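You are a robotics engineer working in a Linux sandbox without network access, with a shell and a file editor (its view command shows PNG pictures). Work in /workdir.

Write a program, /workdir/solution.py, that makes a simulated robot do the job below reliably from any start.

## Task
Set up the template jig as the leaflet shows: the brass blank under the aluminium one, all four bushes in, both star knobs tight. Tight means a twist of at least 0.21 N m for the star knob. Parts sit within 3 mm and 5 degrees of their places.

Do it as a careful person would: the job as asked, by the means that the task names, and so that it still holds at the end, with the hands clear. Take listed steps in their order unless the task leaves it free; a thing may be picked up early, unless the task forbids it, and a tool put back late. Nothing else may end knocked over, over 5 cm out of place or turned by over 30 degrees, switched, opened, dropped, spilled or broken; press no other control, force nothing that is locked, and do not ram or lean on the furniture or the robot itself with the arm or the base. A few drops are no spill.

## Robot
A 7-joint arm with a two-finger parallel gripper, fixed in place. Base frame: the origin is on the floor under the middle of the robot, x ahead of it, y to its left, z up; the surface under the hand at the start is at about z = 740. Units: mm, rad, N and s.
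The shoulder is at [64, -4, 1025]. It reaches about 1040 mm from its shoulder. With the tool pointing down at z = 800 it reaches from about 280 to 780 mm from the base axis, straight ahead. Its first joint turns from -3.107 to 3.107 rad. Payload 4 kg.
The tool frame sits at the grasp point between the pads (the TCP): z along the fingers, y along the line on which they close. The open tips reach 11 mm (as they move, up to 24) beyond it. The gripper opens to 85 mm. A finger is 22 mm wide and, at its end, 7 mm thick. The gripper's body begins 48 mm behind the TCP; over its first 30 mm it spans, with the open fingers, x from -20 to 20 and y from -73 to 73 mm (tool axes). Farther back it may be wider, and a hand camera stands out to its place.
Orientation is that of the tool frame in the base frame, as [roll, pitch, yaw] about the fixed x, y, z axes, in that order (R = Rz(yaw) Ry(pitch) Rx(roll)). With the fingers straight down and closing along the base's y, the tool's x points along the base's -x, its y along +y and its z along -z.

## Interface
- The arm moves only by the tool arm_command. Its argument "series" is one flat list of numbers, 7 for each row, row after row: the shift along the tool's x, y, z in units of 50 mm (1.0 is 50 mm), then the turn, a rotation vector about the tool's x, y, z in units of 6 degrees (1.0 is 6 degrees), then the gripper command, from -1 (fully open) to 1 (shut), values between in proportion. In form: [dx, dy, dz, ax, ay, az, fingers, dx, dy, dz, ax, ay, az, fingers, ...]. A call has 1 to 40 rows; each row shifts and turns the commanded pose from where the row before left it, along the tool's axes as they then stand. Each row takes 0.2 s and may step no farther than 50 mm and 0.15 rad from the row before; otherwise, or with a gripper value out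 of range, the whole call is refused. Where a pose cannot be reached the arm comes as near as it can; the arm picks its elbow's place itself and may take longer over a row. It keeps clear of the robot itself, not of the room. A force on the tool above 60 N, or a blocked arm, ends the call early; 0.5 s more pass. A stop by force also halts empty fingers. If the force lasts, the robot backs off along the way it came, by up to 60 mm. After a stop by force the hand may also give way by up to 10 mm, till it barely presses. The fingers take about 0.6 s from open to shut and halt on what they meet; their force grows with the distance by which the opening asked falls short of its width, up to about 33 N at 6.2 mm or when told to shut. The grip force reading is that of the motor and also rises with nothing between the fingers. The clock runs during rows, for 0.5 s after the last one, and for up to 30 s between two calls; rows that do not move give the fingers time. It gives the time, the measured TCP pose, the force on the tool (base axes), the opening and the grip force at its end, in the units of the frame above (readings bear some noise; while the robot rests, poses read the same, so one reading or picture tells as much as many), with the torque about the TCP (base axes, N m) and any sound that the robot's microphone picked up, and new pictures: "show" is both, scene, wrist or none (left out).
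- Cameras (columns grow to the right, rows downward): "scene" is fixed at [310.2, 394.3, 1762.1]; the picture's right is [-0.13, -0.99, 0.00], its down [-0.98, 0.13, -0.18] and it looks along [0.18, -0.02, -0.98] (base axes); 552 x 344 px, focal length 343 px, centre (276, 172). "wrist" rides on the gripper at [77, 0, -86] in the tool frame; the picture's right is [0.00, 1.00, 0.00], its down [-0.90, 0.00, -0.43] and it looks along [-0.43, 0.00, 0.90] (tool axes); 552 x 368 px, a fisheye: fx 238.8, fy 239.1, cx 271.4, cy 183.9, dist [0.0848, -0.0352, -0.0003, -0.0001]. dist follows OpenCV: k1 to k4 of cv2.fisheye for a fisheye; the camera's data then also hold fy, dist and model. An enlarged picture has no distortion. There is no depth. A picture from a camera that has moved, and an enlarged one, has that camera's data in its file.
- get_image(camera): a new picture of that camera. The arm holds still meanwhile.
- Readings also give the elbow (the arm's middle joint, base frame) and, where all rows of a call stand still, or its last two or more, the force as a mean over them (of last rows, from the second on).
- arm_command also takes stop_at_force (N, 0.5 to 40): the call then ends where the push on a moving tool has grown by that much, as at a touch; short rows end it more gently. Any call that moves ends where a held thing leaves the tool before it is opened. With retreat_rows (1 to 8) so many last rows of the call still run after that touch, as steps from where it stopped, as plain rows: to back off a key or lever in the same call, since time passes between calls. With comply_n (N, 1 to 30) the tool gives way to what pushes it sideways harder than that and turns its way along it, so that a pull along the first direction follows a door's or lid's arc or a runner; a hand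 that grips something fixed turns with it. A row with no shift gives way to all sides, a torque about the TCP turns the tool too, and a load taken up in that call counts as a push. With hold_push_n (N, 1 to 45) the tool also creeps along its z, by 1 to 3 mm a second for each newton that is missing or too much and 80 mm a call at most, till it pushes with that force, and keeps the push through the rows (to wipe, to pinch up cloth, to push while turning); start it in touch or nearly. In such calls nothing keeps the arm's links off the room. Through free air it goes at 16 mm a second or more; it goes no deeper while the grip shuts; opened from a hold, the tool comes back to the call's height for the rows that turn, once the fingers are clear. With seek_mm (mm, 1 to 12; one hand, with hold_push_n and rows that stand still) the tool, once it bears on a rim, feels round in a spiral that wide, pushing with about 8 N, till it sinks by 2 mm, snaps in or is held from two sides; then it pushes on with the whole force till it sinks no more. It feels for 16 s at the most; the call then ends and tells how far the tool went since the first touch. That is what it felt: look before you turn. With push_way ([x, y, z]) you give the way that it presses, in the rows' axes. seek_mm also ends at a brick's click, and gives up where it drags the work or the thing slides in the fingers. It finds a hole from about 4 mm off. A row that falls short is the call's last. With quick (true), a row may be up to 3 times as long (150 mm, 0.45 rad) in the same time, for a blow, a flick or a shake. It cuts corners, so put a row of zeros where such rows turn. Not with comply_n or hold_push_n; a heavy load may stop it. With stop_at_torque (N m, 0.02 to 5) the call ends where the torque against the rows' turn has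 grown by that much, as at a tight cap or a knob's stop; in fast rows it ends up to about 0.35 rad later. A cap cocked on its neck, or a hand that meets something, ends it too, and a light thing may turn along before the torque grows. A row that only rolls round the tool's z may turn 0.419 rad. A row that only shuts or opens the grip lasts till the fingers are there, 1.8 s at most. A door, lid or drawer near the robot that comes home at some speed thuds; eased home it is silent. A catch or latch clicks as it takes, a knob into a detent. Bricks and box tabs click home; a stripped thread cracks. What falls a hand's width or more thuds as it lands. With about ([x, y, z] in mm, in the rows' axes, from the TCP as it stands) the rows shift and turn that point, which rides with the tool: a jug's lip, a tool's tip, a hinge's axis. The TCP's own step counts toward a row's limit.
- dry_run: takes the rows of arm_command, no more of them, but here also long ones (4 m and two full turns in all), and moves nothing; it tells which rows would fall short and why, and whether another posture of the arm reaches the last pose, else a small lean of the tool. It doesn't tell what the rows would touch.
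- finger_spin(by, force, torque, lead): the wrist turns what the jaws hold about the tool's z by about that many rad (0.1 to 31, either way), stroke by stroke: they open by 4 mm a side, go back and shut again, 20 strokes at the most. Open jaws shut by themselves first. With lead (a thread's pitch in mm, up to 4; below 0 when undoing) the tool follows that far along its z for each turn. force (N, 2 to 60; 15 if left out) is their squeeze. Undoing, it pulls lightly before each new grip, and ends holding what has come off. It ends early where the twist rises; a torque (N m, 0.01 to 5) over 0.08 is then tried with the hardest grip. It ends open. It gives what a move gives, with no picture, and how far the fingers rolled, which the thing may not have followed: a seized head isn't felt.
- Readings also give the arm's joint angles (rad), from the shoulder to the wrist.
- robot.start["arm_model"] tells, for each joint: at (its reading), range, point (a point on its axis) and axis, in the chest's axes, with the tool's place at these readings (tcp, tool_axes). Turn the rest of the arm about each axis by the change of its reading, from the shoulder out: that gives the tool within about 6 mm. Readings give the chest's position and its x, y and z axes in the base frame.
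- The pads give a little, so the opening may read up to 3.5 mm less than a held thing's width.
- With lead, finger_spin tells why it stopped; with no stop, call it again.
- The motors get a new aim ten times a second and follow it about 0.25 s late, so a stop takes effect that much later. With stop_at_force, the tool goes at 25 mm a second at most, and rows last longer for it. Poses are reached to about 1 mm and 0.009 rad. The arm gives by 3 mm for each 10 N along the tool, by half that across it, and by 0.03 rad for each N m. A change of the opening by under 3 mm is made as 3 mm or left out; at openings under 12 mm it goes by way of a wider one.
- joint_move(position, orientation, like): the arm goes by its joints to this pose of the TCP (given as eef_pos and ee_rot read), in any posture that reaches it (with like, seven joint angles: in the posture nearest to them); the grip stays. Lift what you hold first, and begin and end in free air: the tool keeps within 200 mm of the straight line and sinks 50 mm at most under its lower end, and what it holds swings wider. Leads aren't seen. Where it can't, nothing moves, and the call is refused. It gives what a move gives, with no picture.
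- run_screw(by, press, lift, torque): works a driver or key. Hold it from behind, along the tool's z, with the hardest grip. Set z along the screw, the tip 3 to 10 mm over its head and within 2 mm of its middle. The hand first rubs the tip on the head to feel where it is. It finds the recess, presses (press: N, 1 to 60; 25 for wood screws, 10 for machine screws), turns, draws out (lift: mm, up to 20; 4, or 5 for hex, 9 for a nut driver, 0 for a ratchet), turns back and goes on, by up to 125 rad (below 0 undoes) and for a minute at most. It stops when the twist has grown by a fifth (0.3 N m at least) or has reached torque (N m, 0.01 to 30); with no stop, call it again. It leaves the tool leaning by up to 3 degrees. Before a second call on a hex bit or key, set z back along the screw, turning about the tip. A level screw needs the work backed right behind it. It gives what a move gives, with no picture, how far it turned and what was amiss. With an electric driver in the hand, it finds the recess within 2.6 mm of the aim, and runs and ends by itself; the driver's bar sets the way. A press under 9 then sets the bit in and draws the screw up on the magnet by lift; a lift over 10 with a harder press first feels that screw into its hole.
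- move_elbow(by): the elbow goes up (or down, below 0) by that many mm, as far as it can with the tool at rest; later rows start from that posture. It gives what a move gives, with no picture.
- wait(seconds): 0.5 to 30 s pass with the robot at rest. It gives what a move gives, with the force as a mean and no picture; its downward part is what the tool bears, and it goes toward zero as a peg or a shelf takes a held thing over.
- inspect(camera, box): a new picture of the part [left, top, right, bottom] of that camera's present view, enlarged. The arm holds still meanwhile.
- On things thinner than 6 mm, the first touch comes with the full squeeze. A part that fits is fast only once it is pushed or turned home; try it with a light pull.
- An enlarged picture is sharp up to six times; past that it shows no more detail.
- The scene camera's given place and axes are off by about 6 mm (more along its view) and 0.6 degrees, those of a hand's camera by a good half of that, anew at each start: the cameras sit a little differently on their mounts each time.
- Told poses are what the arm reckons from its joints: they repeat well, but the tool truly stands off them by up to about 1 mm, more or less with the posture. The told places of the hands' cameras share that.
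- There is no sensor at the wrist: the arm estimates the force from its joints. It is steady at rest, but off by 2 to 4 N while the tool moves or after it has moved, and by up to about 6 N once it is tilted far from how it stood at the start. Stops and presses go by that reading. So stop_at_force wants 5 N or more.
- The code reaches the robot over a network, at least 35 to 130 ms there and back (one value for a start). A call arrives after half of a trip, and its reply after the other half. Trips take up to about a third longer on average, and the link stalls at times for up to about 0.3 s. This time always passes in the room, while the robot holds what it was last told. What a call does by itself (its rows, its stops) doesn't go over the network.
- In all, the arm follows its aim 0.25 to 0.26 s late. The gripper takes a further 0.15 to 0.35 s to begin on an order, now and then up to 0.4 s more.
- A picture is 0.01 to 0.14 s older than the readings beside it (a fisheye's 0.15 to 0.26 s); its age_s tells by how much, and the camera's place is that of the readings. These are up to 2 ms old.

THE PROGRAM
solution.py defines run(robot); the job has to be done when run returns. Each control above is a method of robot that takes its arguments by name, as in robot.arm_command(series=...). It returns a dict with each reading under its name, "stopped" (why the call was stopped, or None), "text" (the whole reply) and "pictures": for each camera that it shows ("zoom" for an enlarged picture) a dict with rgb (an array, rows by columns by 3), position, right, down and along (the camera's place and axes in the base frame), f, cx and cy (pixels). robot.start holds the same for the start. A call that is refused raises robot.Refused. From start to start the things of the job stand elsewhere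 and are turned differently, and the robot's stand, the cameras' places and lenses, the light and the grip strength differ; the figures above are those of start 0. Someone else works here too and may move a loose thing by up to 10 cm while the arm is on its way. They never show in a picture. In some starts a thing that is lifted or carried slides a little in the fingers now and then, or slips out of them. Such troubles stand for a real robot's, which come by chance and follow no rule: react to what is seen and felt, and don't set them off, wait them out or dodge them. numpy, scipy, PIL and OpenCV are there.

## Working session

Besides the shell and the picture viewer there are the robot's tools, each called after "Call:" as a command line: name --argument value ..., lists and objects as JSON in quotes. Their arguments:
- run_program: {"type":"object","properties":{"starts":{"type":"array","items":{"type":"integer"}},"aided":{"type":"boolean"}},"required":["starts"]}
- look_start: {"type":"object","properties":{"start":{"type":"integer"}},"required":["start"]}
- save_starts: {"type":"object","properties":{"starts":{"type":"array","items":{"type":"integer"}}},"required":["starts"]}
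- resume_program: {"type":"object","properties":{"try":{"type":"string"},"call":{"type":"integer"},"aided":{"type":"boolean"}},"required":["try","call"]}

Start 0 reads:
t: 0.0
eef_pos: [359.0, 303.6, 1067.7]
ee_rot: [3.141, 0.0, 3.142]
force: [0.0, 0.0, 0.0]
ft_torque: [0.0, 0.0, 0.0]
opening: 85.1
grasp_force: 0.0
joint angles: [0.745, 0.281, -0.059, 1.456, 0.017, 1.405, 2.335]
elbow: [149.0, 75.0, 1429.1]
chest position: [0.0, 0.1, 1024.8]
chest axes: [[1.0, 0.0, 0.0], [0.0, 1.0, 0.0], [0.0, 0.0, 1.0]]
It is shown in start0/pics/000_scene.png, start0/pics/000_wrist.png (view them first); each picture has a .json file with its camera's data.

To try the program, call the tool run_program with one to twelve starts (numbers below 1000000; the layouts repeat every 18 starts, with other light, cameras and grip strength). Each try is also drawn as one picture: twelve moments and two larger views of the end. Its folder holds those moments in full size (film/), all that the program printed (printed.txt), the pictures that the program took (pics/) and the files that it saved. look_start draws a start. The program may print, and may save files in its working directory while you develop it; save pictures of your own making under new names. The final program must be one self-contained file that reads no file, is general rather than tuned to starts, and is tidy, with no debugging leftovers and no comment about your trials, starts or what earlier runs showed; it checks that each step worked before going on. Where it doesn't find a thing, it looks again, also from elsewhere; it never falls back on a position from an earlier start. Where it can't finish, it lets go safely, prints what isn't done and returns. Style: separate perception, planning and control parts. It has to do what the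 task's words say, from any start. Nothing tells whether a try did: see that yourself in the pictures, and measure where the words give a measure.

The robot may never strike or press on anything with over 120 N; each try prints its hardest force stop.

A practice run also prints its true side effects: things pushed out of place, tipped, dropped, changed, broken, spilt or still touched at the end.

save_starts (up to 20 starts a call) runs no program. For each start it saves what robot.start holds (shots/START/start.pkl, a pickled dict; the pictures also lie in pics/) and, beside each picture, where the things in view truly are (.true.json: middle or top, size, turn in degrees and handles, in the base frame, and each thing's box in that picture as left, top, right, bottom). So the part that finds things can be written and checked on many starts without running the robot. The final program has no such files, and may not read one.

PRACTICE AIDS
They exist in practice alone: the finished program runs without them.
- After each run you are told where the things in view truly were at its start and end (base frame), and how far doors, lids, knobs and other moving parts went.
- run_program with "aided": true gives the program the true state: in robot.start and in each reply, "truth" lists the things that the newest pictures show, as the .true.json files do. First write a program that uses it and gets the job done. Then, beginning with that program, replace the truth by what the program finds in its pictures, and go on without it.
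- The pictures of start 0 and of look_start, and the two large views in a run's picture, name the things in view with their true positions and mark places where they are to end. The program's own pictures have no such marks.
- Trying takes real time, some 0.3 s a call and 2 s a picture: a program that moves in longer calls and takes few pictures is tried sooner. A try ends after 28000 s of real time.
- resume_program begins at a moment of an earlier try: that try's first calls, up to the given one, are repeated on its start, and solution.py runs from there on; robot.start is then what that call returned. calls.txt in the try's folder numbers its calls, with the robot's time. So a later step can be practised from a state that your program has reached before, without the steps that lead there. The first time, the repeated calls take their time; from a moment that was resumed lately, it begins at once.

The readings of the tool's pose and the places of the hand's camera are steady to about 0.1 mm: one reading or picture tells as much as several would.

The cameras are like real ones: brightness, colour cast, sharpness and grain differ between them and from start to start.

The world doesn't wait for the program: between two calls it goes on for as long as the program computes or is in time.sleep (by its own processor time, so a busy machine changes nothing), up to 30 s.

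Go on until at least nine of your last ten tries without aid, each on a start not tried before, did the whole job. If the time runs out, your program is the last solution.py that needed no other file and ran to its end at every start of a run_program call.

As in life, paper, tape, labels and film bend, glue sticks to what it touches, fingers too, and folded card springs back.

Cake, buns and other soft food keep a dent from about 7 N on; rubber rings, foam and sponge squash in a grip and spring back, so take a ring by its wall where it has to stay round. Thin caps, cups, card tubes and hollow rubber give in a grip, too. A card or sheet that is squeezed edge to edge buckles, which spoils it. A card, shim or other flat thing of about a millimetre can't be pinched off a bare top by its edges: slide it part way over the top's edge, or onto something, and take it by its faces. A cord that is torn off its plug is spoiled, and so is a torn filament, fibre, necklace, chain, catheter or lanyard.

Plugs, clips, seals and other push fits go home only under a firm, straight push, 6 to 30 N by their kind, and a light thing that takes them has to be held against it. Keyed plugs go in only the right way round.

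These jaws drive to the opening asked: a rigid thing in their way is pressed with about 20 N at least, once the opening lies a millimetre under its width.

```bash
cd /workdir; ls -laR . | head -50; cat start0/pics/*.json; nproc; free -g; python3 -c "import numpy, scipy, cv2, PIL; print(numpy.__version__, scipy.__version__, cv2.__version__, PIL.__version__)"
```

```text
.:
total 16
drwxr-xr-x  4 agent agent 4096 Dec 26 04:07 .
drwxr-xr-x 22 root  root  4096 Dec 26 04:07 ..
drwxr-xr-x  2 agent agent 4096 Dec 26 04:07 pics
drwxr-xr-x  3 agent agent 4096 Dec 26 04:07 start0

./pics:
total 8
drwxr-xr-x 2 agent agent 4096 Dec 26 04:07 .
drwxr-xr-x 4 agent agent 4096 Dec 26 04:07 ..

./start0:
total 12
drwxr-xr-x 3 agent agent 4096 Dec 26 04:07 .
drwxr-xr-x 4 agent agent 4096 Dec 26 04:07 ..
drwxr-xr-x 2 agent agent 4096 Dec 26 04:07 pics

./start0/pics:
total 576
drwxr-xr-x 2 agent agent   4096 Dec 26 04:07 .
drwxr-xr-x 3 agent agent   4096 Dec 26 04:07 ..
-rw-r--r-- 1 agent agent    197 Jan  1  1970 000_scene.json
-rw-r--r-- 1 agent agent 296817 Jan  1  1970 000_scene.png
-rw-r--r-- 1 agent agent    273 Jan  1  1970 000_wrist.json
-rw-r--r-- 1 agent agent 273845 Jan  1  1970 000_wrist.png
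{"position": [310.2, 394.3, 1762.1], "right": [-0.1277, -0.9918, 0.0], "down": [-0.9761, 0.1257, -0.1771], "along": [0.1757, -0.0226, -0.9842], "f": 343.3, "cx": 276.0, "cy": 172.0, "age_s": 0.038}{"position": [282.6, 302.4, 1155.1], "right": [-0.0001, 1.0, -0.0005], "down": [0.9028, 0.0002, 0.4302], "along": [0.4302, -0.0004, -0.9028], "f": 238.8, "cx": 271.4, "cy": 183.9, "fy": 239.1, "dist": [0.0848, -0.0352, -0.0003, -0.0001], "model": "fisheye", "age_s": 0.221}2
               total        used        free      shared  buff/cache   available
Mem:               3           0           3           0           0           3
Swap:              0           0           0
2.3.5 1.16.1 4.12.0 12.3.0
```

View /workdir/start0/pics/000_scene.png

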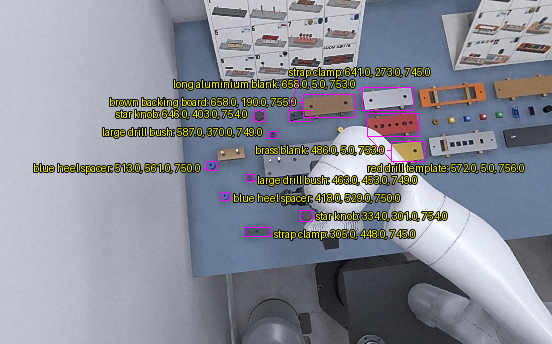

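View /workdir/start0/pics/000_wrist.png

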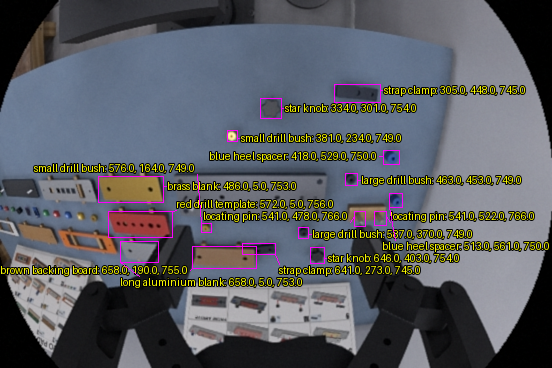

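Call:
save_starts --starts '[0,1,2,3,4,5,6,7,8,9,10,11,12,13,14,15,16,17]'

```text
shots/0: start.pkl, pics/000_scene.true.json, pics/000_wrist.true.json
shots/1: start.pkl, pics/000_scene.true.json, pics/000_wrist.true.json
shots/2: start.pkl, pics/000_scene.true.json, pics/000_wrist.true.json
shots/3: start.pkl, pics/000_scene.true.json, pics/000_wrist.true.json
shots/4: start.pkl, pics/000_scene.true.json, pics/000_wrist.true.json
shots/5: start.pkl, pics/000_scene.true.json, pics/000_wrist.true.json
shots/6: start.pkl, pics/000_scene.true.json, pics/000_wrist.true.json
shots/7: start.pkl, pics/000_scene.true.json, pics/000_wrist.true.json
shots/8: start.pkl, pics/000_scene.true.json, pics/000_wrist.true.json
shots/9: start.pkl, pics/000_scene.true.json, pics/000_wrist.true.json
shots/10: start.pkl, pics/000_scene.true.json, pics/000_wrist.true.json
shots/11: start.pkl, pics/000_scene.true.json, pics/000_wrist.true.json
shots/12: start.pkl, pics/000_scene.true.json, pics/000_wrist.true.json
shots/13: start.pkl, pics/000_scene.true.json, pics/000_wrist.true.json
shots/14: start.pkl, pics/000_scene.true.json, pics/000_wrist.true.json
shots/15: start.pkl, pics/000_scene.true.json, pics/000_wrist.true.json
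shots/16: start.pkl, pics/000_scene.true.json, pics/000_wrist.true.json
shots/17: start.pkl, pics/000_scene.true.json, pics/000_wrist.true.json
```

Call:
look_start --start 1

```text
t: 0.0
eef_pos: [317.6, -332.0, 1085.2]
ee_rot: [3.141, 0.0, 3.14]
force: [0.0, 0.0, 0.0]
ft_torque: [0.0, 0.0, 0.0]
opening: 85.1
grasp_force: 0.1
joint angles: [-0.897, 0.26, 0.023, 1.428, -0.007, 1.454, -2.222]
elbow: [123.0, -87.9, 1430.9]
chest position: [0.0, -0.1, 1024.8]
chest axes: [[1.0, -0.0002, 0.0], [0.0002, 1.0, 0.0], [0.0, 0.0, 1.0]]
pictures: runs/002_start1/pics/000_scene.png, runs/002_start1/pics/000_wrist.png
```

```bash
cd /workdir; ls -R shots/0 runs; cat shots/0/pics/000_scene.true.json; echo; cat shots/0/pics/000_wrist.true.json; python3 -c "
import pickle
d=pickle.load(open('shots/0/start.pkl','rb'))
for k,v in d.items():
    if k!='pictures': print(k, v)
for k,v in d['pictures'].items():
    print(k,{a:(b if a!='rgb' else b.shape) for a,b in v.items()})
"
```

```text
runs:
002_start1

runs/002_start1:
pics

runs/002_start1/pics:
000_scene.json
000_scene.png
000_wrist.json
000_wrist.png

shots/0:
pics
start.pkl

shots/0/pics:
000_scene.json
000_scene.png
000_scene.true.json
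000_wrist.json
000_wrist.png
000_wrist.true.json
{"time_s": 0.0, "things": [{"name": "locating pin", "centre": [541.0, 522.0, 766.0], "size": [10.0, 10.0, 45.0], "yaw": -90.0, "tilt": 0, "foot_top_z": [744.0, 789.0]}, {"name": "locating pin", "centre": [541.0, 478.0, 766.0], "size": [10.0, 10.0, 45.0], "yaw": -90.0, "tilt": 0, "foot_top_z": [744.0, 789.0]}, {"name": "brown backing board", "centre": [658.0, 190.0, 755.0], "size": [150.0, 56.0, 6.0], "yaw": -90.0, "tilt": 0, "foot_top_z": [752.0, 758.0], "box": [303, 94, 354, 117]}, {"name": "brass blank", "centre": [486.0, 5.0, 753.0], "size": [150.0, 56.0, 3.0], "yaw": -90.0, "tilt": 0, "foot_top_z": [752.0, 755.0], "box": [391, 141, 424, 161]}, {"name": "long aluminium blank", "centre": [658.0, 5.0, 753.0], "size": [150.0, 56.0, 3.0], "yaw": -90.0, "tilt": 0, "foot_top_z": [752.0, 755.0], "box": [362, 87, 413, 110]}, {"name": "red drill template", "centre": [572.0, 5.0, 756.0], "size": [150.0, 56.0, 8.0], "yaw": -90.0, "tilt": 0, "foot_top_z": [752.0, 760.0], "box": [367, 113, 419, 136]}, {"name": "large drill bush", "centre": [587.0, 370.0, 749.0], "size": [19.0, 19.0, 18.0], "yaw": 58.0, "tilt": 0, "foot_top_z": [740.0, 758.0], "box": [269, 131, 276, 138]}, {"name": "small drill bush", "centre": [576.0, 164.0, 749.0], "size": [16.0, 16.0, 18.0], "yaw": -75.0, "tilt": 0, "foot_top_z": [740.0, 758.0]}, {"name": "small drill bush", "centre": [381.0, 234.0, 749.0], "size": [16.0, 16.0, 18.0], "yaw": -55.0, "tilt": 0, "foot_top_z": [740.0, 758.0]}, {"name": "large drill bush", "centre": [463.0, 453.0, 749.0], "size": [19.0, 19.0, 18.0], "yaw": -131.0, "tilt": 0, "foot_top_z": [740.0, 758.0], "box": [246, 174, 253, 181]}, {"name": "blue heel spacer", "centre": [513.0, 561.0, 750.0], "size": [22.0, 22.0, 20.0], "yaw": -80.0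, "tilt": 0, "foot_top_z": [740.0, 760.0], "box": [207, 161, 216, 170]}, {"name": "strap clamp", "centre": [305.0, 448.0, 745.0], "size": [74.0, 22.0, 10.0], "yaw": 88.0, "tilt": 0, "foot_top_z": [740.0, 750.0], "box": [244, 227, 270, 236]}, {"name": "blue heel spacer", "centre": [418.0, 529.0, 750.0], "size": [22.0, 22.0, 20.0], "yaw": 122.0, "tilt": 0, "foot_top_z": [740.0, 760.0], "box": [221, 192, 229, 200]}, {"name": "strap clamp", "centre": [641.0, 273.0, 745.0], "size": [74.0, 22.0, 10.0], "yaw": 98.0, "tilt": 0, "foot_top_z": [740.0, 750.0], "box": [289, 110, 310, 121]}, {"name": "star knob", "centre": [646.0, 403.0, 754.0], "size": [33.0, 29.0, 29.0], "yaw": -127.0, "tilt": 0, "foot_top_z": [740.0, 769.0], "box": [254, 110, 264, 121]}, {"name": "star knob", "centre": [334.0, 301.0, 754.0], "size": [33.0, 29.0, 29.0], "yaw": -38.0, "tilt": 0, "foot_top_z": [740.0, 769.0], "box": [300, 210, 312, 221]}]}
{"time_s": 0.0, "things": [{"name": "locating pin", "centre": [541.0, 522.0, 766.0], "size": [10.0, 10.0, 45.0], "yaw": -90.0, "tilt": 0, "foot_top_z": [744.0, 789.0], "box": [374, 211, 386, 225]}, {"name": "locating pin", "centre": [541.0, 478.0, 766.0], "size": [10.0, 10.0, 45.0], "yaw": -90.0, "tilt": 0, "foot_top_z": [744.0, 789.0], "box": [354, 211, 365, 226]}, {"name": "brown backing board", "centre": [658.0, 190.0, 755.0], "size": [150.0, 56.0, 6.0], "yaw": -90.0, "tilt": 0, "foot_top_z": [752.0, 758.0], "box": [192, 246, 256, 268]}, {"name": "brass blank", "centre": [486.0, 5.0, 753.0], "size": [150.0, 56.0, 3.0], "yaw": -90.0, "tilt": 0, "foot_top_z": [752.0, 755.0], "box": [98, 176, 163, 202]}, {"name": "long aluminium blank", "centre": [658.0, 5.0, 753.0], "size": [150.0, 56.0, 3.0], "yaw": -90.0, "tilt": 0, "foot_top_z": [752.0, 755.0], "box": [120, 241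, 158, 262]}, {"name": "red drill template", "centre": [572.0, 5.0, 756.0], "size": [150.0, 56.0, 8.0], "yaw": -90.0, "tilt": 0, "foot_top_z": [752.0, 760.0], "box": [108, 211, 172, 237]}, {"name": "large drill bush", "centre": [587.0, 370.0, 749.0], "size": [19.0, 19.0, 18.0], "yaw": 58.0, "tilt": 0, "foot_top_z": [740.0, 758.0], "box": [298, 227, 308, 238]}, {"name": "small drill bush", "centre": [576.0, 164.0, 749.0], "size": [16.0, 16.0, 18.0], "yaw": -75.0, "tilt": 0, "foot_top_z": [740.0, 758.0], "box": [201, 223, 211, 232]}, {"name": "small drill bush", "centre": [381.0, 234.0, 749.0], "size": [16.0, 16.0, 18.0], "yaw": -55.0, "tilt": 0, "foot_top_z": [740.0, 758.0], "box": [227, 130, 237, 141]}, {"name": "large drill bush", "centre": [463.0, 453.0, 749.0], "size": [19.0, 19.0, 18.0], "yaw": -131.0, "tilt": 0, "foot_top_z": [740.0, 758.0], "box": [345, 173, 357, 185]}, {"name": "blue heel spacer", "centre": [513.0, 561.0, 750.0], "size": [22.0, 22.0, 20.0], "yaw": -80.0, "tilt": 0, "foot_top_z": [740.0, 760.0], "box": [389, 193, 402, 207]}, {"name": "strap clamp", "centre": [305.0, 448.0, 745.0], "size": [74.0, 22.0, 10.0], "yaw": 88.0, "tilt": 0, "foot_top_z": [740.0, 750.0], "box": [334, 84, 380, 102]}, {"name": "blue heel spacer", "centre": [418.0, 529.0, 750.0], "size": [22.0, 22.0, 20.0], "yaw": 122.0, "tilt": 0, "foot_top_z": [740.0, 760.0], "box": [383, 150, 399, 164]}, {"name": "strap clamp", "centre": [641.0, 273.0, 745.0], "size": [74.0, 22.0, 10.0], "yaw": 98.0, "tilt": 0, "foot_top_z": [740.0, 750.0], "box": [242, 243, 275, 254]}, {"name": "star knob", "centre": [646.0, 403.0, 754.0], "size": [33.0, 29.0, 29.0], "yaw": -127.0, "tilt": 0, "foot_top_z": [740.0, 769.0], "box": [310, 247, 324, 263]}, {"name": "star knob", "centre": [334.0, 301.0, 754.0], "size":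 [33.0, 29.0, 29.0], "yaw": -38.0, "tilt": 0, "foot_top_z": [740.0, 769.0], "box": [260, 98, 281, 118]}]}stopped None
text t: 0.0
eef_pos: [359.0, 303.6, 1067.7]
ee_rot: [3.141, 0.0, 3.142]
force: [0.0, 0.0, 0.0]
ft_torque: [0.0, 0.0, 0.0]
opening: 85.1
grasp_force: 0.0
joint angles: [0.745, 0.281, -0.059, 1.456, 0.017, 1.405, 2.335]
elbow: [149.0, 75.0, 1429.1]
chest position: [0.0, 0.1, 1024.8]
chest axes: [[1.0, 0.0, 0.0], [0.0, 1.0, 0.0], [0.0, 0.0, 1.0]]
t 0.0
eef_pos [359.0, 303.6, 1067.7]
ee_rot [3.141, 0.0, 3.142]
force [0.0, 0.0, 0.0]
ft_torque [0.0, 0.0, 0.0]
opening 85.1
grasp_force 0.0
joint angles [0.745, 0.281, -0.059, 1.456, 0.017, 1.405, 2.335]
elbow [149.0, 75.0, 1429.1]
chest position [0.0, 0.1, 1024.8]
chest axes [[1.0, 0.0, 0.0], [0.0, 1.0, 0.0], [0.0, 0.0, 1.0]]
arm_model {'at': [0.74578, 0.28152, -0.05969, 1.45578, 0.01676, 1.40464, 2.3356], 'range': [[-3.05433, 3.05433], [-2.19911, 2.19911], [-3.05433, 3.05433], [0.03491, 2.53073], [-3.05433, 3.05433], [-2.04204, 2.04204], [-3.05433, 3.05433]], 'point': [[60.0, 0.0, -128.4], [63.6, -3.9, 0.0], [110.9, 31.0, 202.1], [149.2, 75.1, 404.3], [287.0, 227.8, 370.0], [359.2, 303.3, 352.5], [359.1, 303.5, 185.0]], 'axis': [[0.0, 0.0, 1.0], [-0.6785, 0.7346, 0.0], [-0.204, -0.1885, -0.9607], [-0.7194, 0.6944, 0.0166], [-0.683, -0.7115, 0.1652], [-0.7214, 0.6925, 0.0001], [-0.0001, -0.0002, 1.0]], 'slides': [False, False, False, False, False, False, False], 'tcp': [359.1, 303.5, 43.0], 'tool_axes': [[-1.0, 0.0002, -0.0001], [0.0002, 1.0, 0.0002], [0.0001, 0.0002, -1.0]]}
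scene {'position': array([ 310.2,  394.3, 1762.1]), 'right': array([-0.1277, -0.9918,  0.    ]), 'down': array([-0.9761,  0.1257, -0.1771]), 'along': array([ 0.1757, -0.0226, -0.9842]), 'f': 343.3, 'cx': 276.0, 'cy': 172.0, 'age_s': 0.038, 'rgb': (344, 552, 3)}
wrist {'position': array([ 282.6,  302.4, 1155.1]), 'right': array([-1.e-04,  1.e+00, -5.e-04]), 'down': array([9.028e-01, 2.000e-04, 4.302e-01]), 'along': array([ 4.302e-01, -4.000e-04, -9.028e-01]), 'f': 238.8, 'cx': 271.4, 'cy': 183.9, 'fy': 239.1, 'dist': array([ 0.0848, -0.0352, -0.0003, -0.0001]), 'model': 'fisheye', 'age_s': 0.221, 'rgb': (368, 552, 3)}
```

View /workdir/runs/002_start1/pics/000_scene.png

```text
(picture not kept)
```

View /workdir/runs/002_start1/pics/000_wrist.png

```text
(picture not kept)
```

```bash
cd /workdir; mkdir -p dev; cat > dev/mont.py <<'E'
import pickle, numpy as np, cv2
for cam in ['scene','wrist']:
  for part in range(2):
    ims=[]
    for s in range(part*9,part*9+9):
        d=pickle.load(open(f'shots/{s}/start.pkl','rb'))
        im=d['pictures'][cam]['rgb'].copy()
        cv2.putText(im,str(s),(5,20),0,0.7,(255,0,0),2)
        ims.append(im)
    m=np.vstack([np.hstack(ims[i*3:i*3+3]) for i in range(3)])
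    cv2.imwrite(f'dev/m_{cam}{part}.png',m[...,::-1])
E
python3 dev/mont.py; python3 -c "
import pickle,json
for s in range(18):
    d=pickle.load(open(f'shots/{s}/start.pkl','rb'))
    print(s,d['eef_pos'],d['ee_rot'],d['joint angles'],d['chest position'],d['pictures']['scene']['position'],d['pictures']['scene']['along'],d['pictures']['scene']['f'])
    T={}
    for c in ['scene','wrist']:
        for t in json.load(open(f'shots/{s}/pics/000_{c}.true.json'))['things']:
            T[(t['name'],tuple(t['centre']))]=t
    for k,t in sorted(T.items()): print('    ',k[0],t['centre'],t['yaw'],t['tilt'])
" | head -150
```

```text
0 [359.0, 303.6, 1067.7] [3.141, 0.0, 3.142] [0.745, 0.281, -0.059, 1.456, 0.017, 1.405, 2.335] [0.0, 0.1, 1024.8] [ 310.2  394.3 1762.1] [ 0.1757 -0.0226 -0.9842] 343.3
     blue heel spacer [418.0, 529.0, 750.0] 122.0 0
     blue heel spacer [513.0, 561.0, 750.0] -80.0 0
     brass blank [486.0, 5.0, 753.0] -90.0 0
     brown backing board [658.0, 190.0, 755.0] -90.0 0
     large drill bush [463.0, 453.0, 749.0] -131.0 0
     large drill bush [587.0, 370.0, 749.0] 58.0 0
     locating pin [541.0, 478.0, 766.0] -90.0 0
     locating pin [541.0, 522.0, 766.0] -90.0 0
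     long aluminium blank [658.0, 5.0, 753.0] -90.0 0
     red drill template [572.0, 5.0, 756.0] -90.0 0
     small drill bush [381.0, 234.0, 749.0] -55.0 0
     small drill bush [576.0, 164.0, 749.0] -75.0 0
     star knob [334.0, 301.0, 754.0] -38.0 0
     star knob [646.0, 403.0, 754.0] -127.0 0
     strap clamp [305.0, 448.0, 745.0] 88.0 0
     strap clamp [641.0, 273.0, 745.0] 98.0 0
1 [317.6, -332.0, 1085.2] [3.141, 0.0, 3.14] [-0.897, 0.26, 0.023, 1.428, -0.007, 1.454, -2.222] [0.0, -0.1, 1024.8] [ 525.6 -347.4 1746.1] [-0.2634 -0.126  -0.9564] 375.8
     blue heel spacer [387.0, -397.0, 750.0] 39.0 0
     blue heel spacer [539.0, -447.0, 750.0] 172.0 0
     brass blank [5.0, -486.0, 753.0] 180.0 0
     brown backing board [190.0, -658.0, 755.0] 180.0 0
     large drill bush [502.0, -589.0, 749.0] 89.0 0
     large drill bush [583.0, -511.0, 749.0] 15.0 0
     locating pin [478.0, -541.0, 766.0] 180.0 0
     long aluminium blank [5.0, -658.0, 753.0] 180.0 0
     red drill template [5.0, -572.0, 756.0] 180.0 0
     small drill bush [155.0, -383.0, 749.0] 108.0 0
     small drill bush [210.0, -380.0, 749.0] -7.0 0
     star knob [178.0, -594.0, 754.0] 70.0 0
     star knob [302.0, -670.0, 754.0] 81.0 0
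     strap clamp [274.0, -401.0, 745.0] 35.0 0
     strap clamp [465.0, -427.0, 745.0] -114.0 0
2 [-11.3, -461.4, 1031.5] [-3.141, 0.0, 3.141] [-1.698, 0.391, 0.042, 1.412, -0.016, 1.337, -1.401] [-0.0, 0.1, 1024.9] [ 241.6  -74.3 1769.1] [ 0.1034 -0.356  -0.9287] 414.1
     blue heel spacer [578.0, -583.0, 750.0] 73.0 0
     blue heel spacer [586.0, -355.0, 750.0] 159.0 0
     brass blank [5.0, -436.0, 753.0] 180.0 0
     brown backing board [190.0, -608.0, 755.0] 180.0 0
     large drill bush [383.0, -361.0, 749.0] -144.0 0
     large drill bush [591.0, -500.0, 749.0] 167.0 0
     locating pin [478.0, -491.0, 766.0] 180.0 0
     locating pin [522.0, -491.0, 766.0] 180.0 0
     long aluminium blank [5.0, -608.0, 753.0] 180.0 0
     red drill template [5.0, -522.0, 756.0] 180.0 0
     small drill bush [318.0, -631.0, 749.0] -99.0 0
     small drill bush [548.0, -650.0, 749.0] -147.0 0
     star knob [263.0, -313.0, 754.0] 43.0 0
     star knob [390.0, -253.0, 754.0] 48.0 0
     strap clamp [393.0, -649.0, 745.0] -19.0 0
     strap clamp [494.0, -579.0, 745.0] 27.0 0
3 [338.7, -310.9, 1029.8] [-3.142, 0.0, -3.141] [-0.826, 0.279, 0.024, 1.581, -0.007, 1.281, -2.292] [-0.1, 0.1, 1024.7] [  47.4 -270.9 1714.6] [ 0.2546 -0.1975 -0.9467] 367.2
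     blue heel spacer [528.0, -529.0, 750.0] -3.0 0
     blue heel spacer [639.0, -501.0, 750.0] 22.0 0
     brass blank [55.0, -439.0, 753.0] 179.0 0
     brown backing board [240.0, -608.0, 755.0] 180.0 0
     large drill bush [450.0, -645.0, 749.0] 89.0 0
     large drill bush [455.0, -558.0, 749.0] 4.0 0
     long aluminium blank [55.0, -608.0, 753.0] 180.0 0
     red drill template [55.0, -522.0, 756.0] 180.0 0
     small drill bush [211.0, -319.0, 749.0] 25.0 0
     small drill bush [275.0, -366.0, 749.0] -122.0 0
     star knob [333.0, -506.0, 754.0] 75.0 0
     star knob [589.0, -277.0, 754.0] 40.0 0
     strap clamp [373.0, -609.0, 745.0] 168.0 0
     strap clamp [385.0, -344.0, 745.0] 166.0 0
4 [256.6, 381.8, 1039.6] [-3.141, -0.001, -3.141] [1.084, 0.3, -0.01, 1.52, 0.003, 1.321, 2.046] [-0.0, 0.1, 1024.9] [ 296.8  283.3 1756.1] [ 0.2468 -0.0374 -0.9683] 438.1
     blue heel spacer [629.0, 306.0, 750.0] 173.0 0
     blue heel spacer [675.0, 548.0, 750.0] -149.0 0
     brass blank [486.0, 5.0, 753.0] -90.0 0
     brown backing board [658.0, 190.0, 755.0] -90.0 0
     large drill bush [627.0, 495.0, 749.0] 40.0 0
     large drill bush [632.0, 422.0, 749.0] -75.0 0
     locating pin [541.0, 478.0, 766.0] -90.0 0
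     locating pin [541.0, 522.0, 766.0] -90.0 0
     long aluminium blank [658.0, 5.0, 753.0] -90.0 0
     red drill template [572.0, 5.0, 756.0] -90.0 0
     small drill bush [355.0, 349.0, 749.0] 30.0 0
     small drill bush [404.0, 306.0, 749.0] 70.0 0
     star knob [375.0, 516.0, 754.0] 62.0 0
     star knob [538.0, 590.0, 754.0] 100.0 0
     strap clamp [386.0, 442.0, 745.0] -170.0 0
     strap clamp [451.0, 553.0, 745.0] -43.0 0
5 [109.5, 446.6, 1049.1] [-3.141, 0.0, 3.141] [1.466, 0.342, 0.014, 1.429, -0.005, 1.37, 1.689] [0.1, -0.1, 1024.8] [ 179.5  198.8 1834.4] [ 0.2752  0.0807 -0.958 ] 445.2
     blue heel spacer [410.0, 173.0, 750.0] 2.0 0
     blue heel spacer [637.0, 493.0, 750.0] 76.0 0
     brass blank [486.0, 5.0, 753.0] -90.0 0
     brown backing board [658.0, 190.0, 755.0] -90.0 0
     large drill bush [321.0, 542.0, 749.0] -10.0 0
     large drill bush [418.0, 397.0, 749.0] -110.0 0
     locating pin [541.0, 478.0, 766.0] -90.0 0
     locating pin [541.0, 522.0, 766.0] -90.0 0
     long aluminium blank [658.0, 5.0, 753.0] -90.0 0
     red drill template [572.0, 5.0, 756.0] -90.0 0
     small drill bush [590.0, 425.0, 749.0] 21.0 0
     small drill bush [605.0, 363.0, 749.0] -14.0 0
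     star knob [391.0, 495.0, 754.0] -155.0 0
     star knob [591.0, 518.0, 754.0] -91.0 0
     strap clamp [656.0, 339.0, 745.0] -109.0 0
     strap clamp [709.0, 559.0, 745.0] 116.0 0
6 [5.8, -459.5, 1025.0] [3.141, 0.0, -3.141] [-1.679, 0.386, 0.017, 1.442, -0.007, 1.314, -1.445] [0.2, 0.0, 1024.9] [ 413.3 -202.4 1735.7] [-0.1315 -0.2525 -0.9586] 378.7
     blue heel spacer [380.0, -631.0, 750.0] -102.0 0
     blue heel spacer [479.0, -685.0, 750.0] 141.0 0
     brass blank [55.0, -486.0, 753.0] 180.0 0
     brown backing board [240.0, -658.0, 755.0] 180.0 0
     large drill bush [335.0, -327.0, 749.0] 180.0 0
     large drill bush [436.0, -399.0, 749.0] 83.0 0
     locating pin [528.0, -541.0, 766.0] 180.0 0
     locating pin [572.0, -541.0, 766.0] 180.0 0
     long aluminium blank [55.0, -658.0, 753.0] 180.0 0
     red drill template [55.0, -572.0, 756.0] 180.0 0
     small drill bush [188.0, -272.0, 749.0] 140.0 0
     small drill bush [253.0, -421.0, 749.0] -49.0 0
     star knob [406.0, -314.0, 754.0] -142.0 0
     star knob [573.0, -426.0, 754.0] -131.0 0
     strap clamp [279.0, -583.0, 745.0] -50.0 0
     strap clamp [485.0, -597.0, 745.0] -131.0 0
7 [445.1, -284.1, 1047.9] [3.141, 0.0, -3.141] [-0.346, 0.426, 0.464, 1.34, -0.188, 1.417, -2.339] [0.1, 0.1, 1024.8] [  61.  -186.6 1761. ] [ 0.2066 -0.2654 -0.9417] 373.9
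     blue heel spacer [331.0, -420.0, 750.0] -173.0 0
     blue heel spacer [490.0, -602.0, 750.0] 102.0 0
     brass blank [4.0, -480.0, 753.0] 179.0 0
     brown backing board [190.0, -658.0, 755.0] -180.0 0
     large drill bush [122.0, -582.0, 749.0] 14.0 0
     large drill bush [383.0, -367.0, 749.0] -70.0 0
     locating pin [478.0, -541.0, 766.0] 180.0 0
     locating pin [522.0, -541.0, 766.0] 180.0 0
     long aluminium blank [5.0, -658.0, 753.0] -180.0 0
     red drill template [5.0, -572.0, 756.0] -180.0 0
     small drill bush [21.0, -802.0, 749.0] -1.0 0
     small drill bush [344.0, -612.0, 749.0] 128.0 0
     star knob [513.0, -365.0, 754.0] -11.0 0
     star knob [571.0, -417.0, 754.0] -157.0 0
     strap clamp [328.0, -667.0, 745.0] -19.0 0
     strap clamp [532.0, -669.0, 745.0] 78.0 0
8 [105.0, -360.2, 1108.2] [3.14, 0.0, 3.14] [-1.445, 0.12, 0.007, 1.531, 0.0, 1.494, -1.693] [0.1, -0.1, 1024.8] [ 286.1 -113.8 1819.4] [ 0.0091 -0.2658 -0.964 ] 398.5
     blue heel spacer [413.0, -306.0, 750.0] -44.0 0
     blue heel spacer [544.0, -360.0, 750.0] 37.0 0
     brass blank [55.0, -436.0, 753.0] -180.0 0
     brown backing board [240.0, -608.0, 755.0] -180.0 0
     large drill bush [227.0, -370.0, 749.0] -103.0 0
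     large drill bush [565.0, -432.0, 749.0] -34.0 0
     locating pin [528.0, -491.0, 766.0] 180.0 0
     locating pin [572.0, -491.0, 766.0] 180.0 0
     long aluminium blank [55.0, -608.0, 753.0] -180.0 0
     red drill template [55.0, -522.0, 756.0] -180.0 0
     small drill bush [299.0, -374.0, 749.0] 154.0 0
     small drill bush [643.0, -486.0, 749.0] 149.0 0
     star knob [317.0, -285.0, 754.0] 147.0 0
     star knob [603.0, -654.0, 754.0] -144.0 0
     strap clamp [514.0, -588.0, 745.0] -126.0 0
     strap clamp [653.0, -554.0, 745.0] 168.0 0Exception ignored on flushing sys.stdout:
BrokenPipeError: [Errno 32] Broken pipe
```

View /workdir/dev/m_scene0.png

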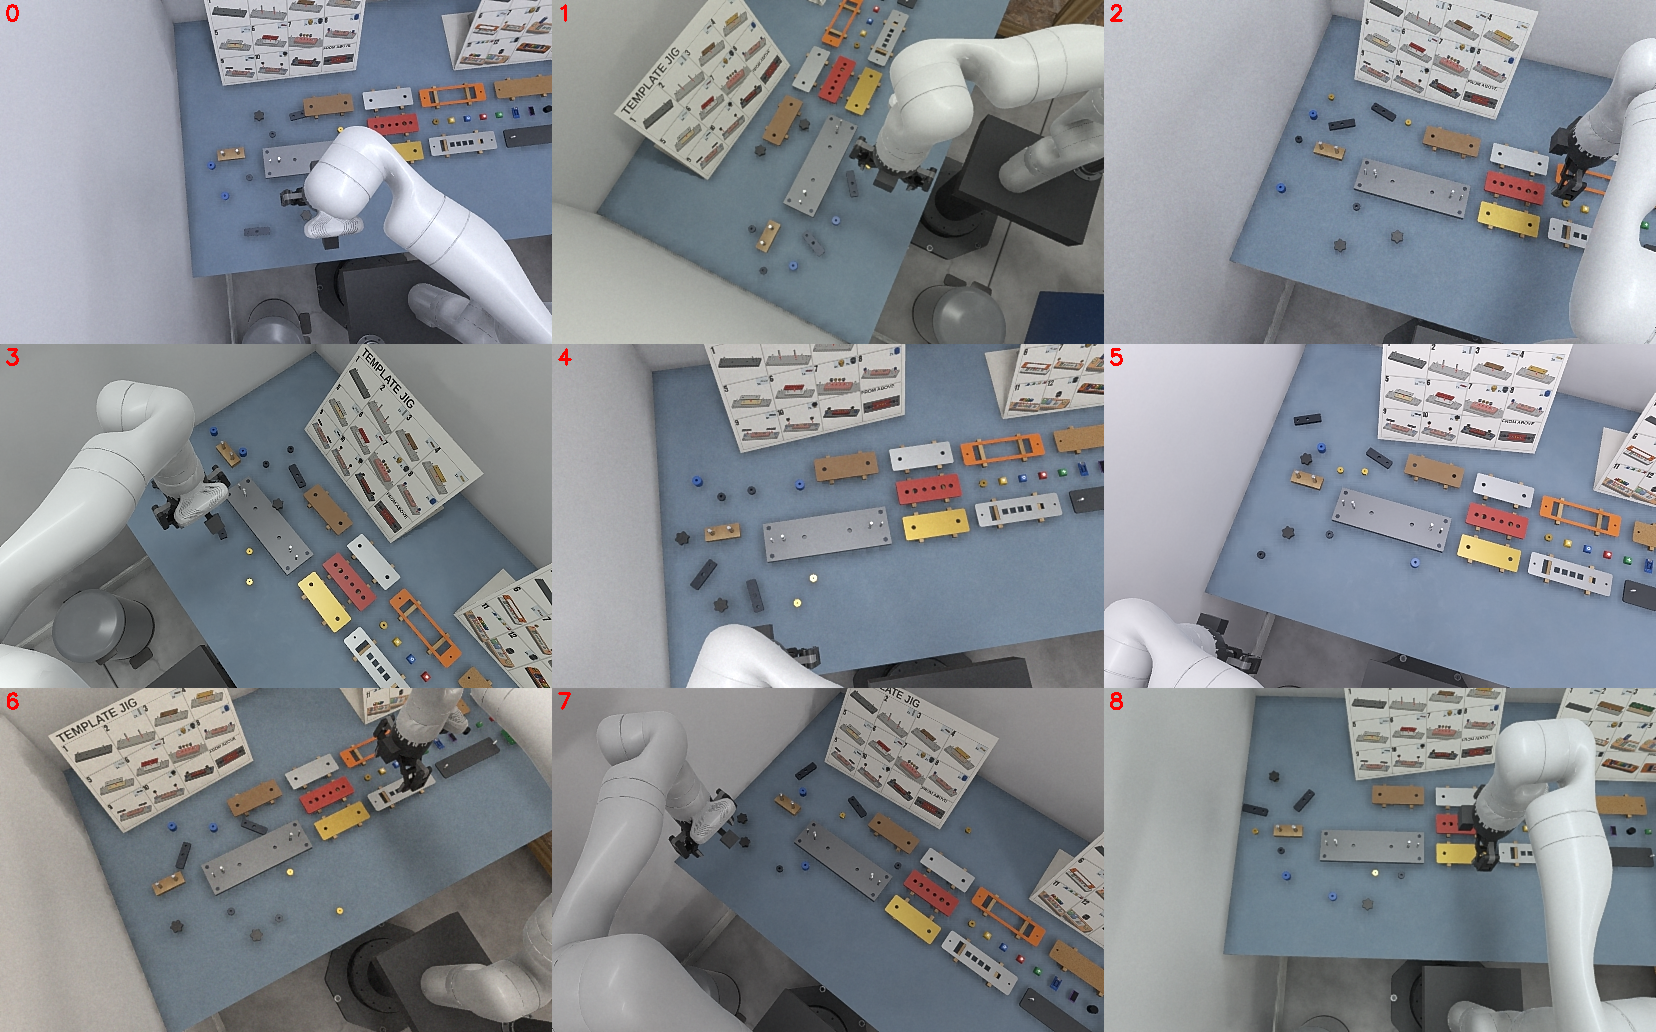

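View /workdir/dev/m_scene1.png

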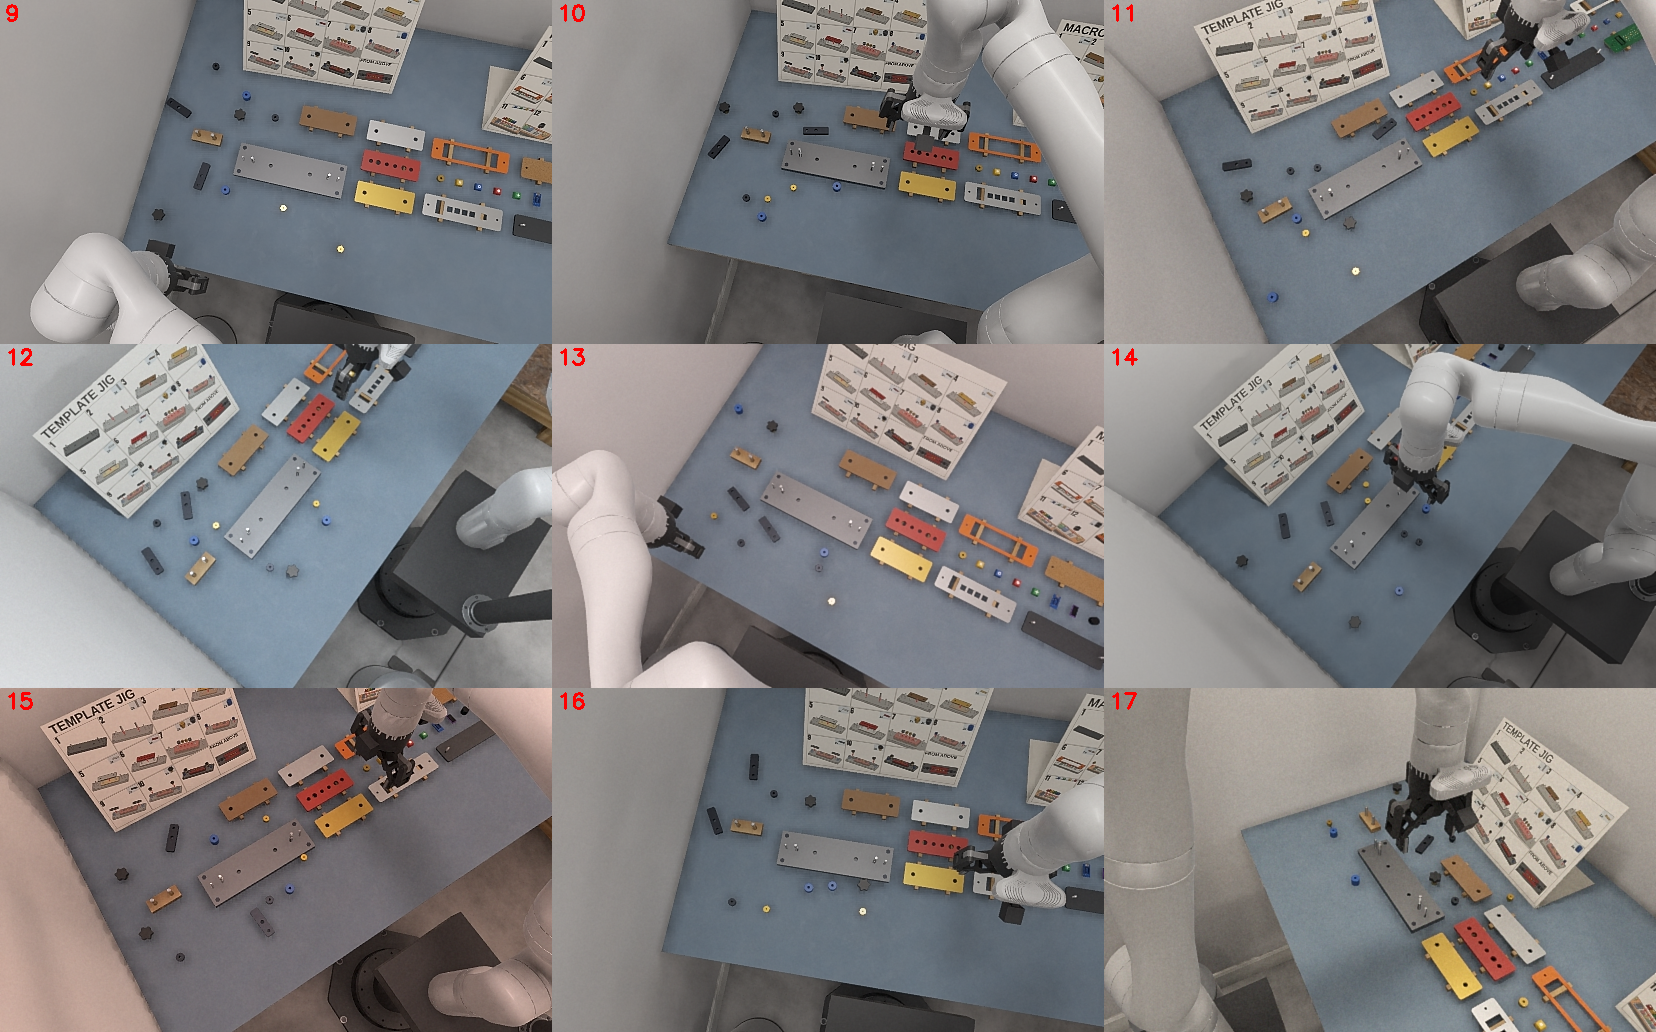

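```bash
cd /workdir; python3 -c "
import pickle,json
for s in range(9,18):
    d=pickle.load(open(f'shots/{s}/start.pkl','rb'))
    print(s,d['eef_pos'],d['ee_rot'],d['joint angles'],d['chest position'],d['pictures']['scene']['position'],d['pictures']['scene']['along'],d['pictures']['scene']['f'])
    T={}
    for c in ['scene','wrist']:
        for t in json.load(open(f'shots/{s}/pics/000_{c}.true.json'))['things']:
            T[(t['name'],tuple(t['centre']))]=t
    print('   ','; '.join(f\"{k[0].split()[0]} {k[0].split()[-1]} {int(t['centre'][0])},{int(t['centre'][1])},{int(t['centre'][2])} y{int(t['yaw'])}\" for k,t in sorted(T.items())))
"
cat > solution.py <<'E'
import numpy as np
def run(robot):
    robot.inspect(camera='scene', box=[20,0,280,162])
    robot.inspect(camera='scene', box=[50,40,142,98])
    robot.inspect(camera='scene', box=[120,10,212,68])
    robot.inspect(camera='scene', box=[130,60,222,118])
    robot.inspect(camera='scene', box=[70,90,162,148])
E
```

```text
9 [203.6, 411.7, 1069.1] [-3.14, 0.0, -3.14] [1.21, 0.304, -0.031, 1.419, 0.01, 1.419, 1.902] [0.0, -0.2, 1024.8] [ 279.4  226.7 1787.1] [ 0.2073  0.0483 -0.9771] 400.6
    blue spacer 411,414,750 y148; blue spacer 680,424,750 y173; brass blank 486,5,753 y-90; brown board 658,190,755 y-90; large bush 635,332,749 y8; large bush 747,530,749 y143; locating pin 541,478,766 y-90; locating pin 541,522,766 y-90; long blank 658,5,753 y-90; red template 572,5,756 y-90; small bush 330,91,749 y133; small bush 399,255,749 y-77; star knob 309,565,754 y101; star knob 619,427,754 y121; strap clamp 434,487,745 y174; strap clamp 607,600,745 y68
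10 [447.7, 104.5, 1111.2] [3.141, 0.002, -3.141] [-0.501, 0.408, -1.169, 1.386, 0.375, 1.587, 2.512] [-0.0, 0.0, 1024.8] [  67.6  193.3 1751.7] [ 0.3727  0.0785 -0.9246] 392.3
    blue spacer 312,420,750 y-175; blue spacer 434,244,750 y-118; brass blank 486,5,753 y-90; brown board 658,190,755 y-90; large bush 354,474,749 y-30; large bush 619,463,749 y102; locating pin 541,478,766 y-90; locating pin 541,522,766 y-90; long blank 658,5,753 y-90; red template 576,5,756 y-91; small bush 362,417,749 y139; small bush 407,358,749 y-4; star knob 604,611,754 y-111; star knob 647,399,754 y96; strap clamp 486,595,745 y157; strap clamp 592,337,745 y102
11 [453.2, -79.3, 1091.7] [-3.141, 0.0, 3.14] [0.056, 0.211, 0.33, 1.478, -0.068, 1.463, -2.869] [0.1, -0.0, 1024.8] [ 184.8  360.3 1727.9] [ 0.3012 -0.1779 -0.9368] 396.7
    blue spacer 353,544,750 y-157; blue spacer 493,413,750 y-114; brass blank 486,-45,753 y-90; brown board 658,140,755 y-90; large bush 587,306,749 y59; large bush 615,371,749 y-159; locating pin 541,428,766 y-90; locating pin 541,472,766 y-90; long blank 658,-45,753 y-90; red template 572,-45,756 y-90; small bush 307,350,749 y41; small bush 448,410,749 y-132; star knob 413,305,754 y-47; star knob 606,494,754 y-22; strap clamp 599,96,745 y-79; strap clamp 705,484,745 y-110
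12 [483.2, 2.6, 1005.9] [3.14, 0.002, 3.138] [-0.787, 0.712, -1.417, 1.592, 0.707, 1.452, 2.457] [0.2, 0.1, 1024.9] [ 288.7  511.7 1756.5] [ 0.177  -0.2269 -0.9577] 414.9
    blue spacer 369,213,750 y143; blue spacer 598,457,750 y-95; brass blank 486,5,753 y-90; brown board 658,190,755 y-90; large bush 408,393,749 y77; large bush 703,481,749 y149; locating pin 541,478,766 y-90; locating pin 541,522,766 y-90; long blank 658,5,753 y-90; red template 572,5,756 y-90; small bush 415,193,749 y113; small bush 580,394,749 y-66; star knob 358,369,754 y48; star knob 679,331,754 y18; strap clamp 648,559,745 y164; strap clamp 678,399,745 y-41
13 [257.3, 381.1, 1005.2] [3.141, 0.0, -3.142] [1.054, 0.326, -0.049, 1.599, 0.016, 1.216, 2.035] [-0.1, -0.1, 1024.5] [ 246.5   33.9 1805. ] [ 0.2325  0.1225 -0.9649] 413.2
    blue spacer 409,136,750 y-37; blue spacer 659,544,750 y-144; brass blank 486,-45,753 y-90; brown board 664,139,755 y-89; large bush 331,338,749 y18; large bush 367,130,749 y-176; locating pin 541,428,766 y-90; locating pin 541,472,766 y-90; long blank 658,-45,753 y-90; red template 572,-45,756 y-90; small bush 310,63,749 y4; small bush 360,438,749 y-29; star knob 282,522,754 y37; star knob 653,429,754 y-44; strap clamp 398,294,745 y-116; strap clamp 432,408,745 y68
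14 [227.0, -419.5, 1040.4] [-3.14, 0.002, -3.14] [-1.166, 0.349, 0.042, 1.447, -0.016, 1.344, -1.93] [0.0, -0.0, 1024.8] [ 526.4 -256.3 1800.8] [-0.2598 -0.2117 -0.9422] 392.5
    blue spacer 144,-412,750 y-60; blue spacer 374,-327,750 y93; brass blank 5,-486,753 y180; brown board 190,-658,755 y180; large bush 234,-368,749 y17; large bush 242,-414,749 y-121; locating pin 478,-541,766 y180; locating pin 522,-541,766 y180; long blank 5,-658,753 y180; red template 5,-572,756 y180; small bush 195,-592,749 y-94; small bush 231,-555,749 y109; star knob 509,-364,754 y-50; star knob 581,-703,754 y91; strap clamp 331,-622,745 y57; strap clamp 435,-692,745 y-127
15 [5.5, -459.6, 1027.2] [-3.142, 0.001, 3.14] [-1.686, 0.386, 0.01, 1.435, -0.005, 1.321, -1.447] [-0.2, 0.1, 1024.9] [ 402.  -200.9 1743.4] [-0.1746 -0.2765 -0.945 ] 418.1
    blue spacer 231,-398,750 y-120; blue spacer 321,-609,750 y-34; brass blank 5,-486,753 y180; brown board 190,-658,755 y180; large bush 287,-401,749 y58; large bush 532,-398,749 y-58; locating pin 478,-541,766 y180; locating pin 522,-541,766 y180; long blank 5,-661,753 y-178; red template 5,-572,756 y180; small bush 157,-446,749 y107; small bush 180,-586,749 y-101; star knob 556,-646,754 y-143; star knob 572,-486,754 y-144; strap clamp 330,-366,745 y94; strap clamp 408,-673,745 y-128
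16 [432.6, -12.0, 1093.4] [3.141, 0.004, 3.14] [2.08, -0.634, 1.391, 1.578, 0.627, 1.669, 2.482] [-0.2, -0.1, 1024.9] [ 251.   241.4 1780.6] [ 0.2204  0.0359 -0.9747] 417.1
    blue spacer 409,313,750 y155; blue spacer 424,255,750 y-146; brass blank 486,5,753 y-90; brown board 658,190,755 y-90; large bush 343,496,749 y140; large bush 643,448,749 y4; locating pin 541,478,766 y-90; locating pin 541,522,766 y-90; long blank 658,5,753 y-90; red template 572,5,756 y-90; small bush 339,407,749 y116; small bush 372,171,749 y98; star knob 437,178,754 y-79; star knob 634,347,754 y72; strap clamp 546,589,745 y-150; strap clamp 714,518,745 y-172
17 [95.0, -449.7, 1064.9] [-3.141, 0.0, 3.141] [-1.196, 0.351, 0.442, 1.393, -0.148, 1.433, -1.506] [0.1, 0.0, 1024.9] [-304.2 -149.7 1527.4] [ 0.6071 -0.3203 -0.7272] 404.4
    blue spacer 312,-407,750 y34; blue spacer 501,-427,750 y-77; brass blank 5,-486,753 y180; brass nut -130,-569,746 y-90; brown board 190,-658,755 y180; large bush 142,-592,749 y5; large bush 327,-712,749 y171; locating pin 478,-541,766 y180; locating pin 522,-541,766 y180; long blank 5,-658,753 y180; red template 5,-572,756 y180; small bush 89,-718,749 y113; small bush 544,-432,749 y145; star knob 220,-585,754 y-159; star knob 591,-683,754 y32; strap clamp 348,-635,745 y-61
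```

Call:
run_program --starts '[6]' --aided true

```text
start 6: the program ran to its end; ended at 0 s after 5 calls; force stops 0; side effects: none; picture: runs/003_start6/film.png
truly, at the start (base frame, mm): locating pin middle [572.0, -541.0, 766.0], turned 180.0 degrees; locating pin middle [528.0, -541.0, 766.0], turned 180.0 degrees; brown backing board middle [240.0, -658.0, 755.0], turned 180.0 degrees; brass blank middle [55.0, -486.0, 753.0], turned 180.0 degrees; long aluminium blank middle [55.0, -658.0, 753.0], turned 180.0 degrees; red drill template middle [55.0, -572.0, 756.0], turned 180.0 degrees; large drill bush middle [335.0, -327.0, 749.0], turned 180.0 degrees; small drill bush middle [188.0, -272.0, 749.0], turned 140.0 degrees; small drill bush middle [253.0, -421.0, 749.0], turned -49.0 degrees; large drill bush middle [436.0, -399.0, 749.0], turned 83.0 degrees; blue heel spacer middle [479.0, -685.0, 750.0], turned 141.0 degrees; strap clamp middle [279.0, -583.0, 745.0], turned -50.0 degrees; blue heel spacer middle [380.0, -631.0, 750.0], turned -102.0 degrees; strap clamp middle [485.0, -597.0, 745.0], turned -131.0 degrees; star knob middle [406.0, -314.0, 754.0], turned -142.0 degrees; star knob middle [573.0, -426.0, 754.0], turned -131.0 degrees
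truly, at the end (base frame, mm): locating pin middle [572.0, -541.0, 766.0], turned 180.0 degrees; locating pin middle [528.0, -541.0, 766.0], turned 180.0 degrees; brown backing board middle [240.0, -658.0, 755.0], turned 180.0 degrees; brass blank middle [55.0, -486.0, 753.0], turned 180.0 degrees; long aluminium blank middle [55.0, -658.0, 753.0], turned 180.0 degrees; red drill template middle [55.0, -572.0, 756.0], turned 180.0 degrees; large drill bush middle [335.0, -327.0, 749.0], turned 180.0 degrees; small drill bush middle [188.0, -272.0, 749.0], turned 140.0 degrees; small drill bush middle [253.0, -421.0, 749.0], turned -49.0 degrees; large drill bush middle [436.0, -399.0, 749.0], turned 83.0 degrees; blue heel spacer middle [479.0, -685.0, 750.0], turned 141.0 degrees; strap clamp middle [279.0, -583.0, 745.0], turned -50.0 degrees; blue heel spacer middle [380.0, -631.0, 750.0], turned -102.0 degrees; strap clamp middle [485.0, -597.0, 745.0], turned -131.0 degrees; star knob middle [406.0, -314.0, 754.0], turned -142.0 degrees; star knob middle [573.0, -426.0, 754.0], turned -131.0 degrees
```

```bash
cd /workdir; ls -R runs/003_start6; cat runs/003_start6/calls.txt; cat runs/003_start6/pics/001*.json; python3 -c "
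from PIL import Image; import glob
for f in sorted(glob.glob('runs/003_start6/pics/*.png')): print(f, Image.open(f).size)"
```

```text
runs/003_start6:
calls.txt
film
film.png
pics
printed.txt
solution.py

runs/003_start6/film:
00_0s.png
01_0s.png
02_0s.png
03_0s.png
04_0s.png
05_0s.png
06_0s.png
07_0s.png
08_0s.png
09_0s.png
10_0s.png
11_0s.png

runs/003_start6/pics:
000_scene.json
000_scene.png
000_wrist.json
000_wrist.png
001_zoom.json
001_zoom.png
002_zoom.json
002_zoom.png
003_zoom.json
003_zoom.png
004_zoom.json
004_zoom.png
005_zoom.json
005_zoom.png
1 0.1 s inspect
2 0.1 s inspect
3 0.2 s inspect
4 0.3 s inspect
5 0.3 s inspect
{"position": [413.3, -202.4, 1735.7], "right": [-0.8869, 0.462, 0.0], "down": [0.4428, 0.8502, -0.2847], "along": [-0.1315, -0.2525, -0.9586], "f": 804.1, "cx": 543.5, "cy": 365.2, "age_s": 0.024}runs/003_start6/pics/000_scene.png (552, 344)
runs/003_start6/pics/000_wrist.png (552, 368)
runs/003_start6/pics/001_zoom.png (552, 344)
runs/003_start6/pics/002_zoom.png (552, 344)
runs/003_start6/pics/003_zoom.png (552, 344)
runs/003_start6/pics/004_zoom.png (552, 344)
runs/003_start6/pics/005_zoom.png (552, 344)
```

View /workdir/runs/003_start6/film.png

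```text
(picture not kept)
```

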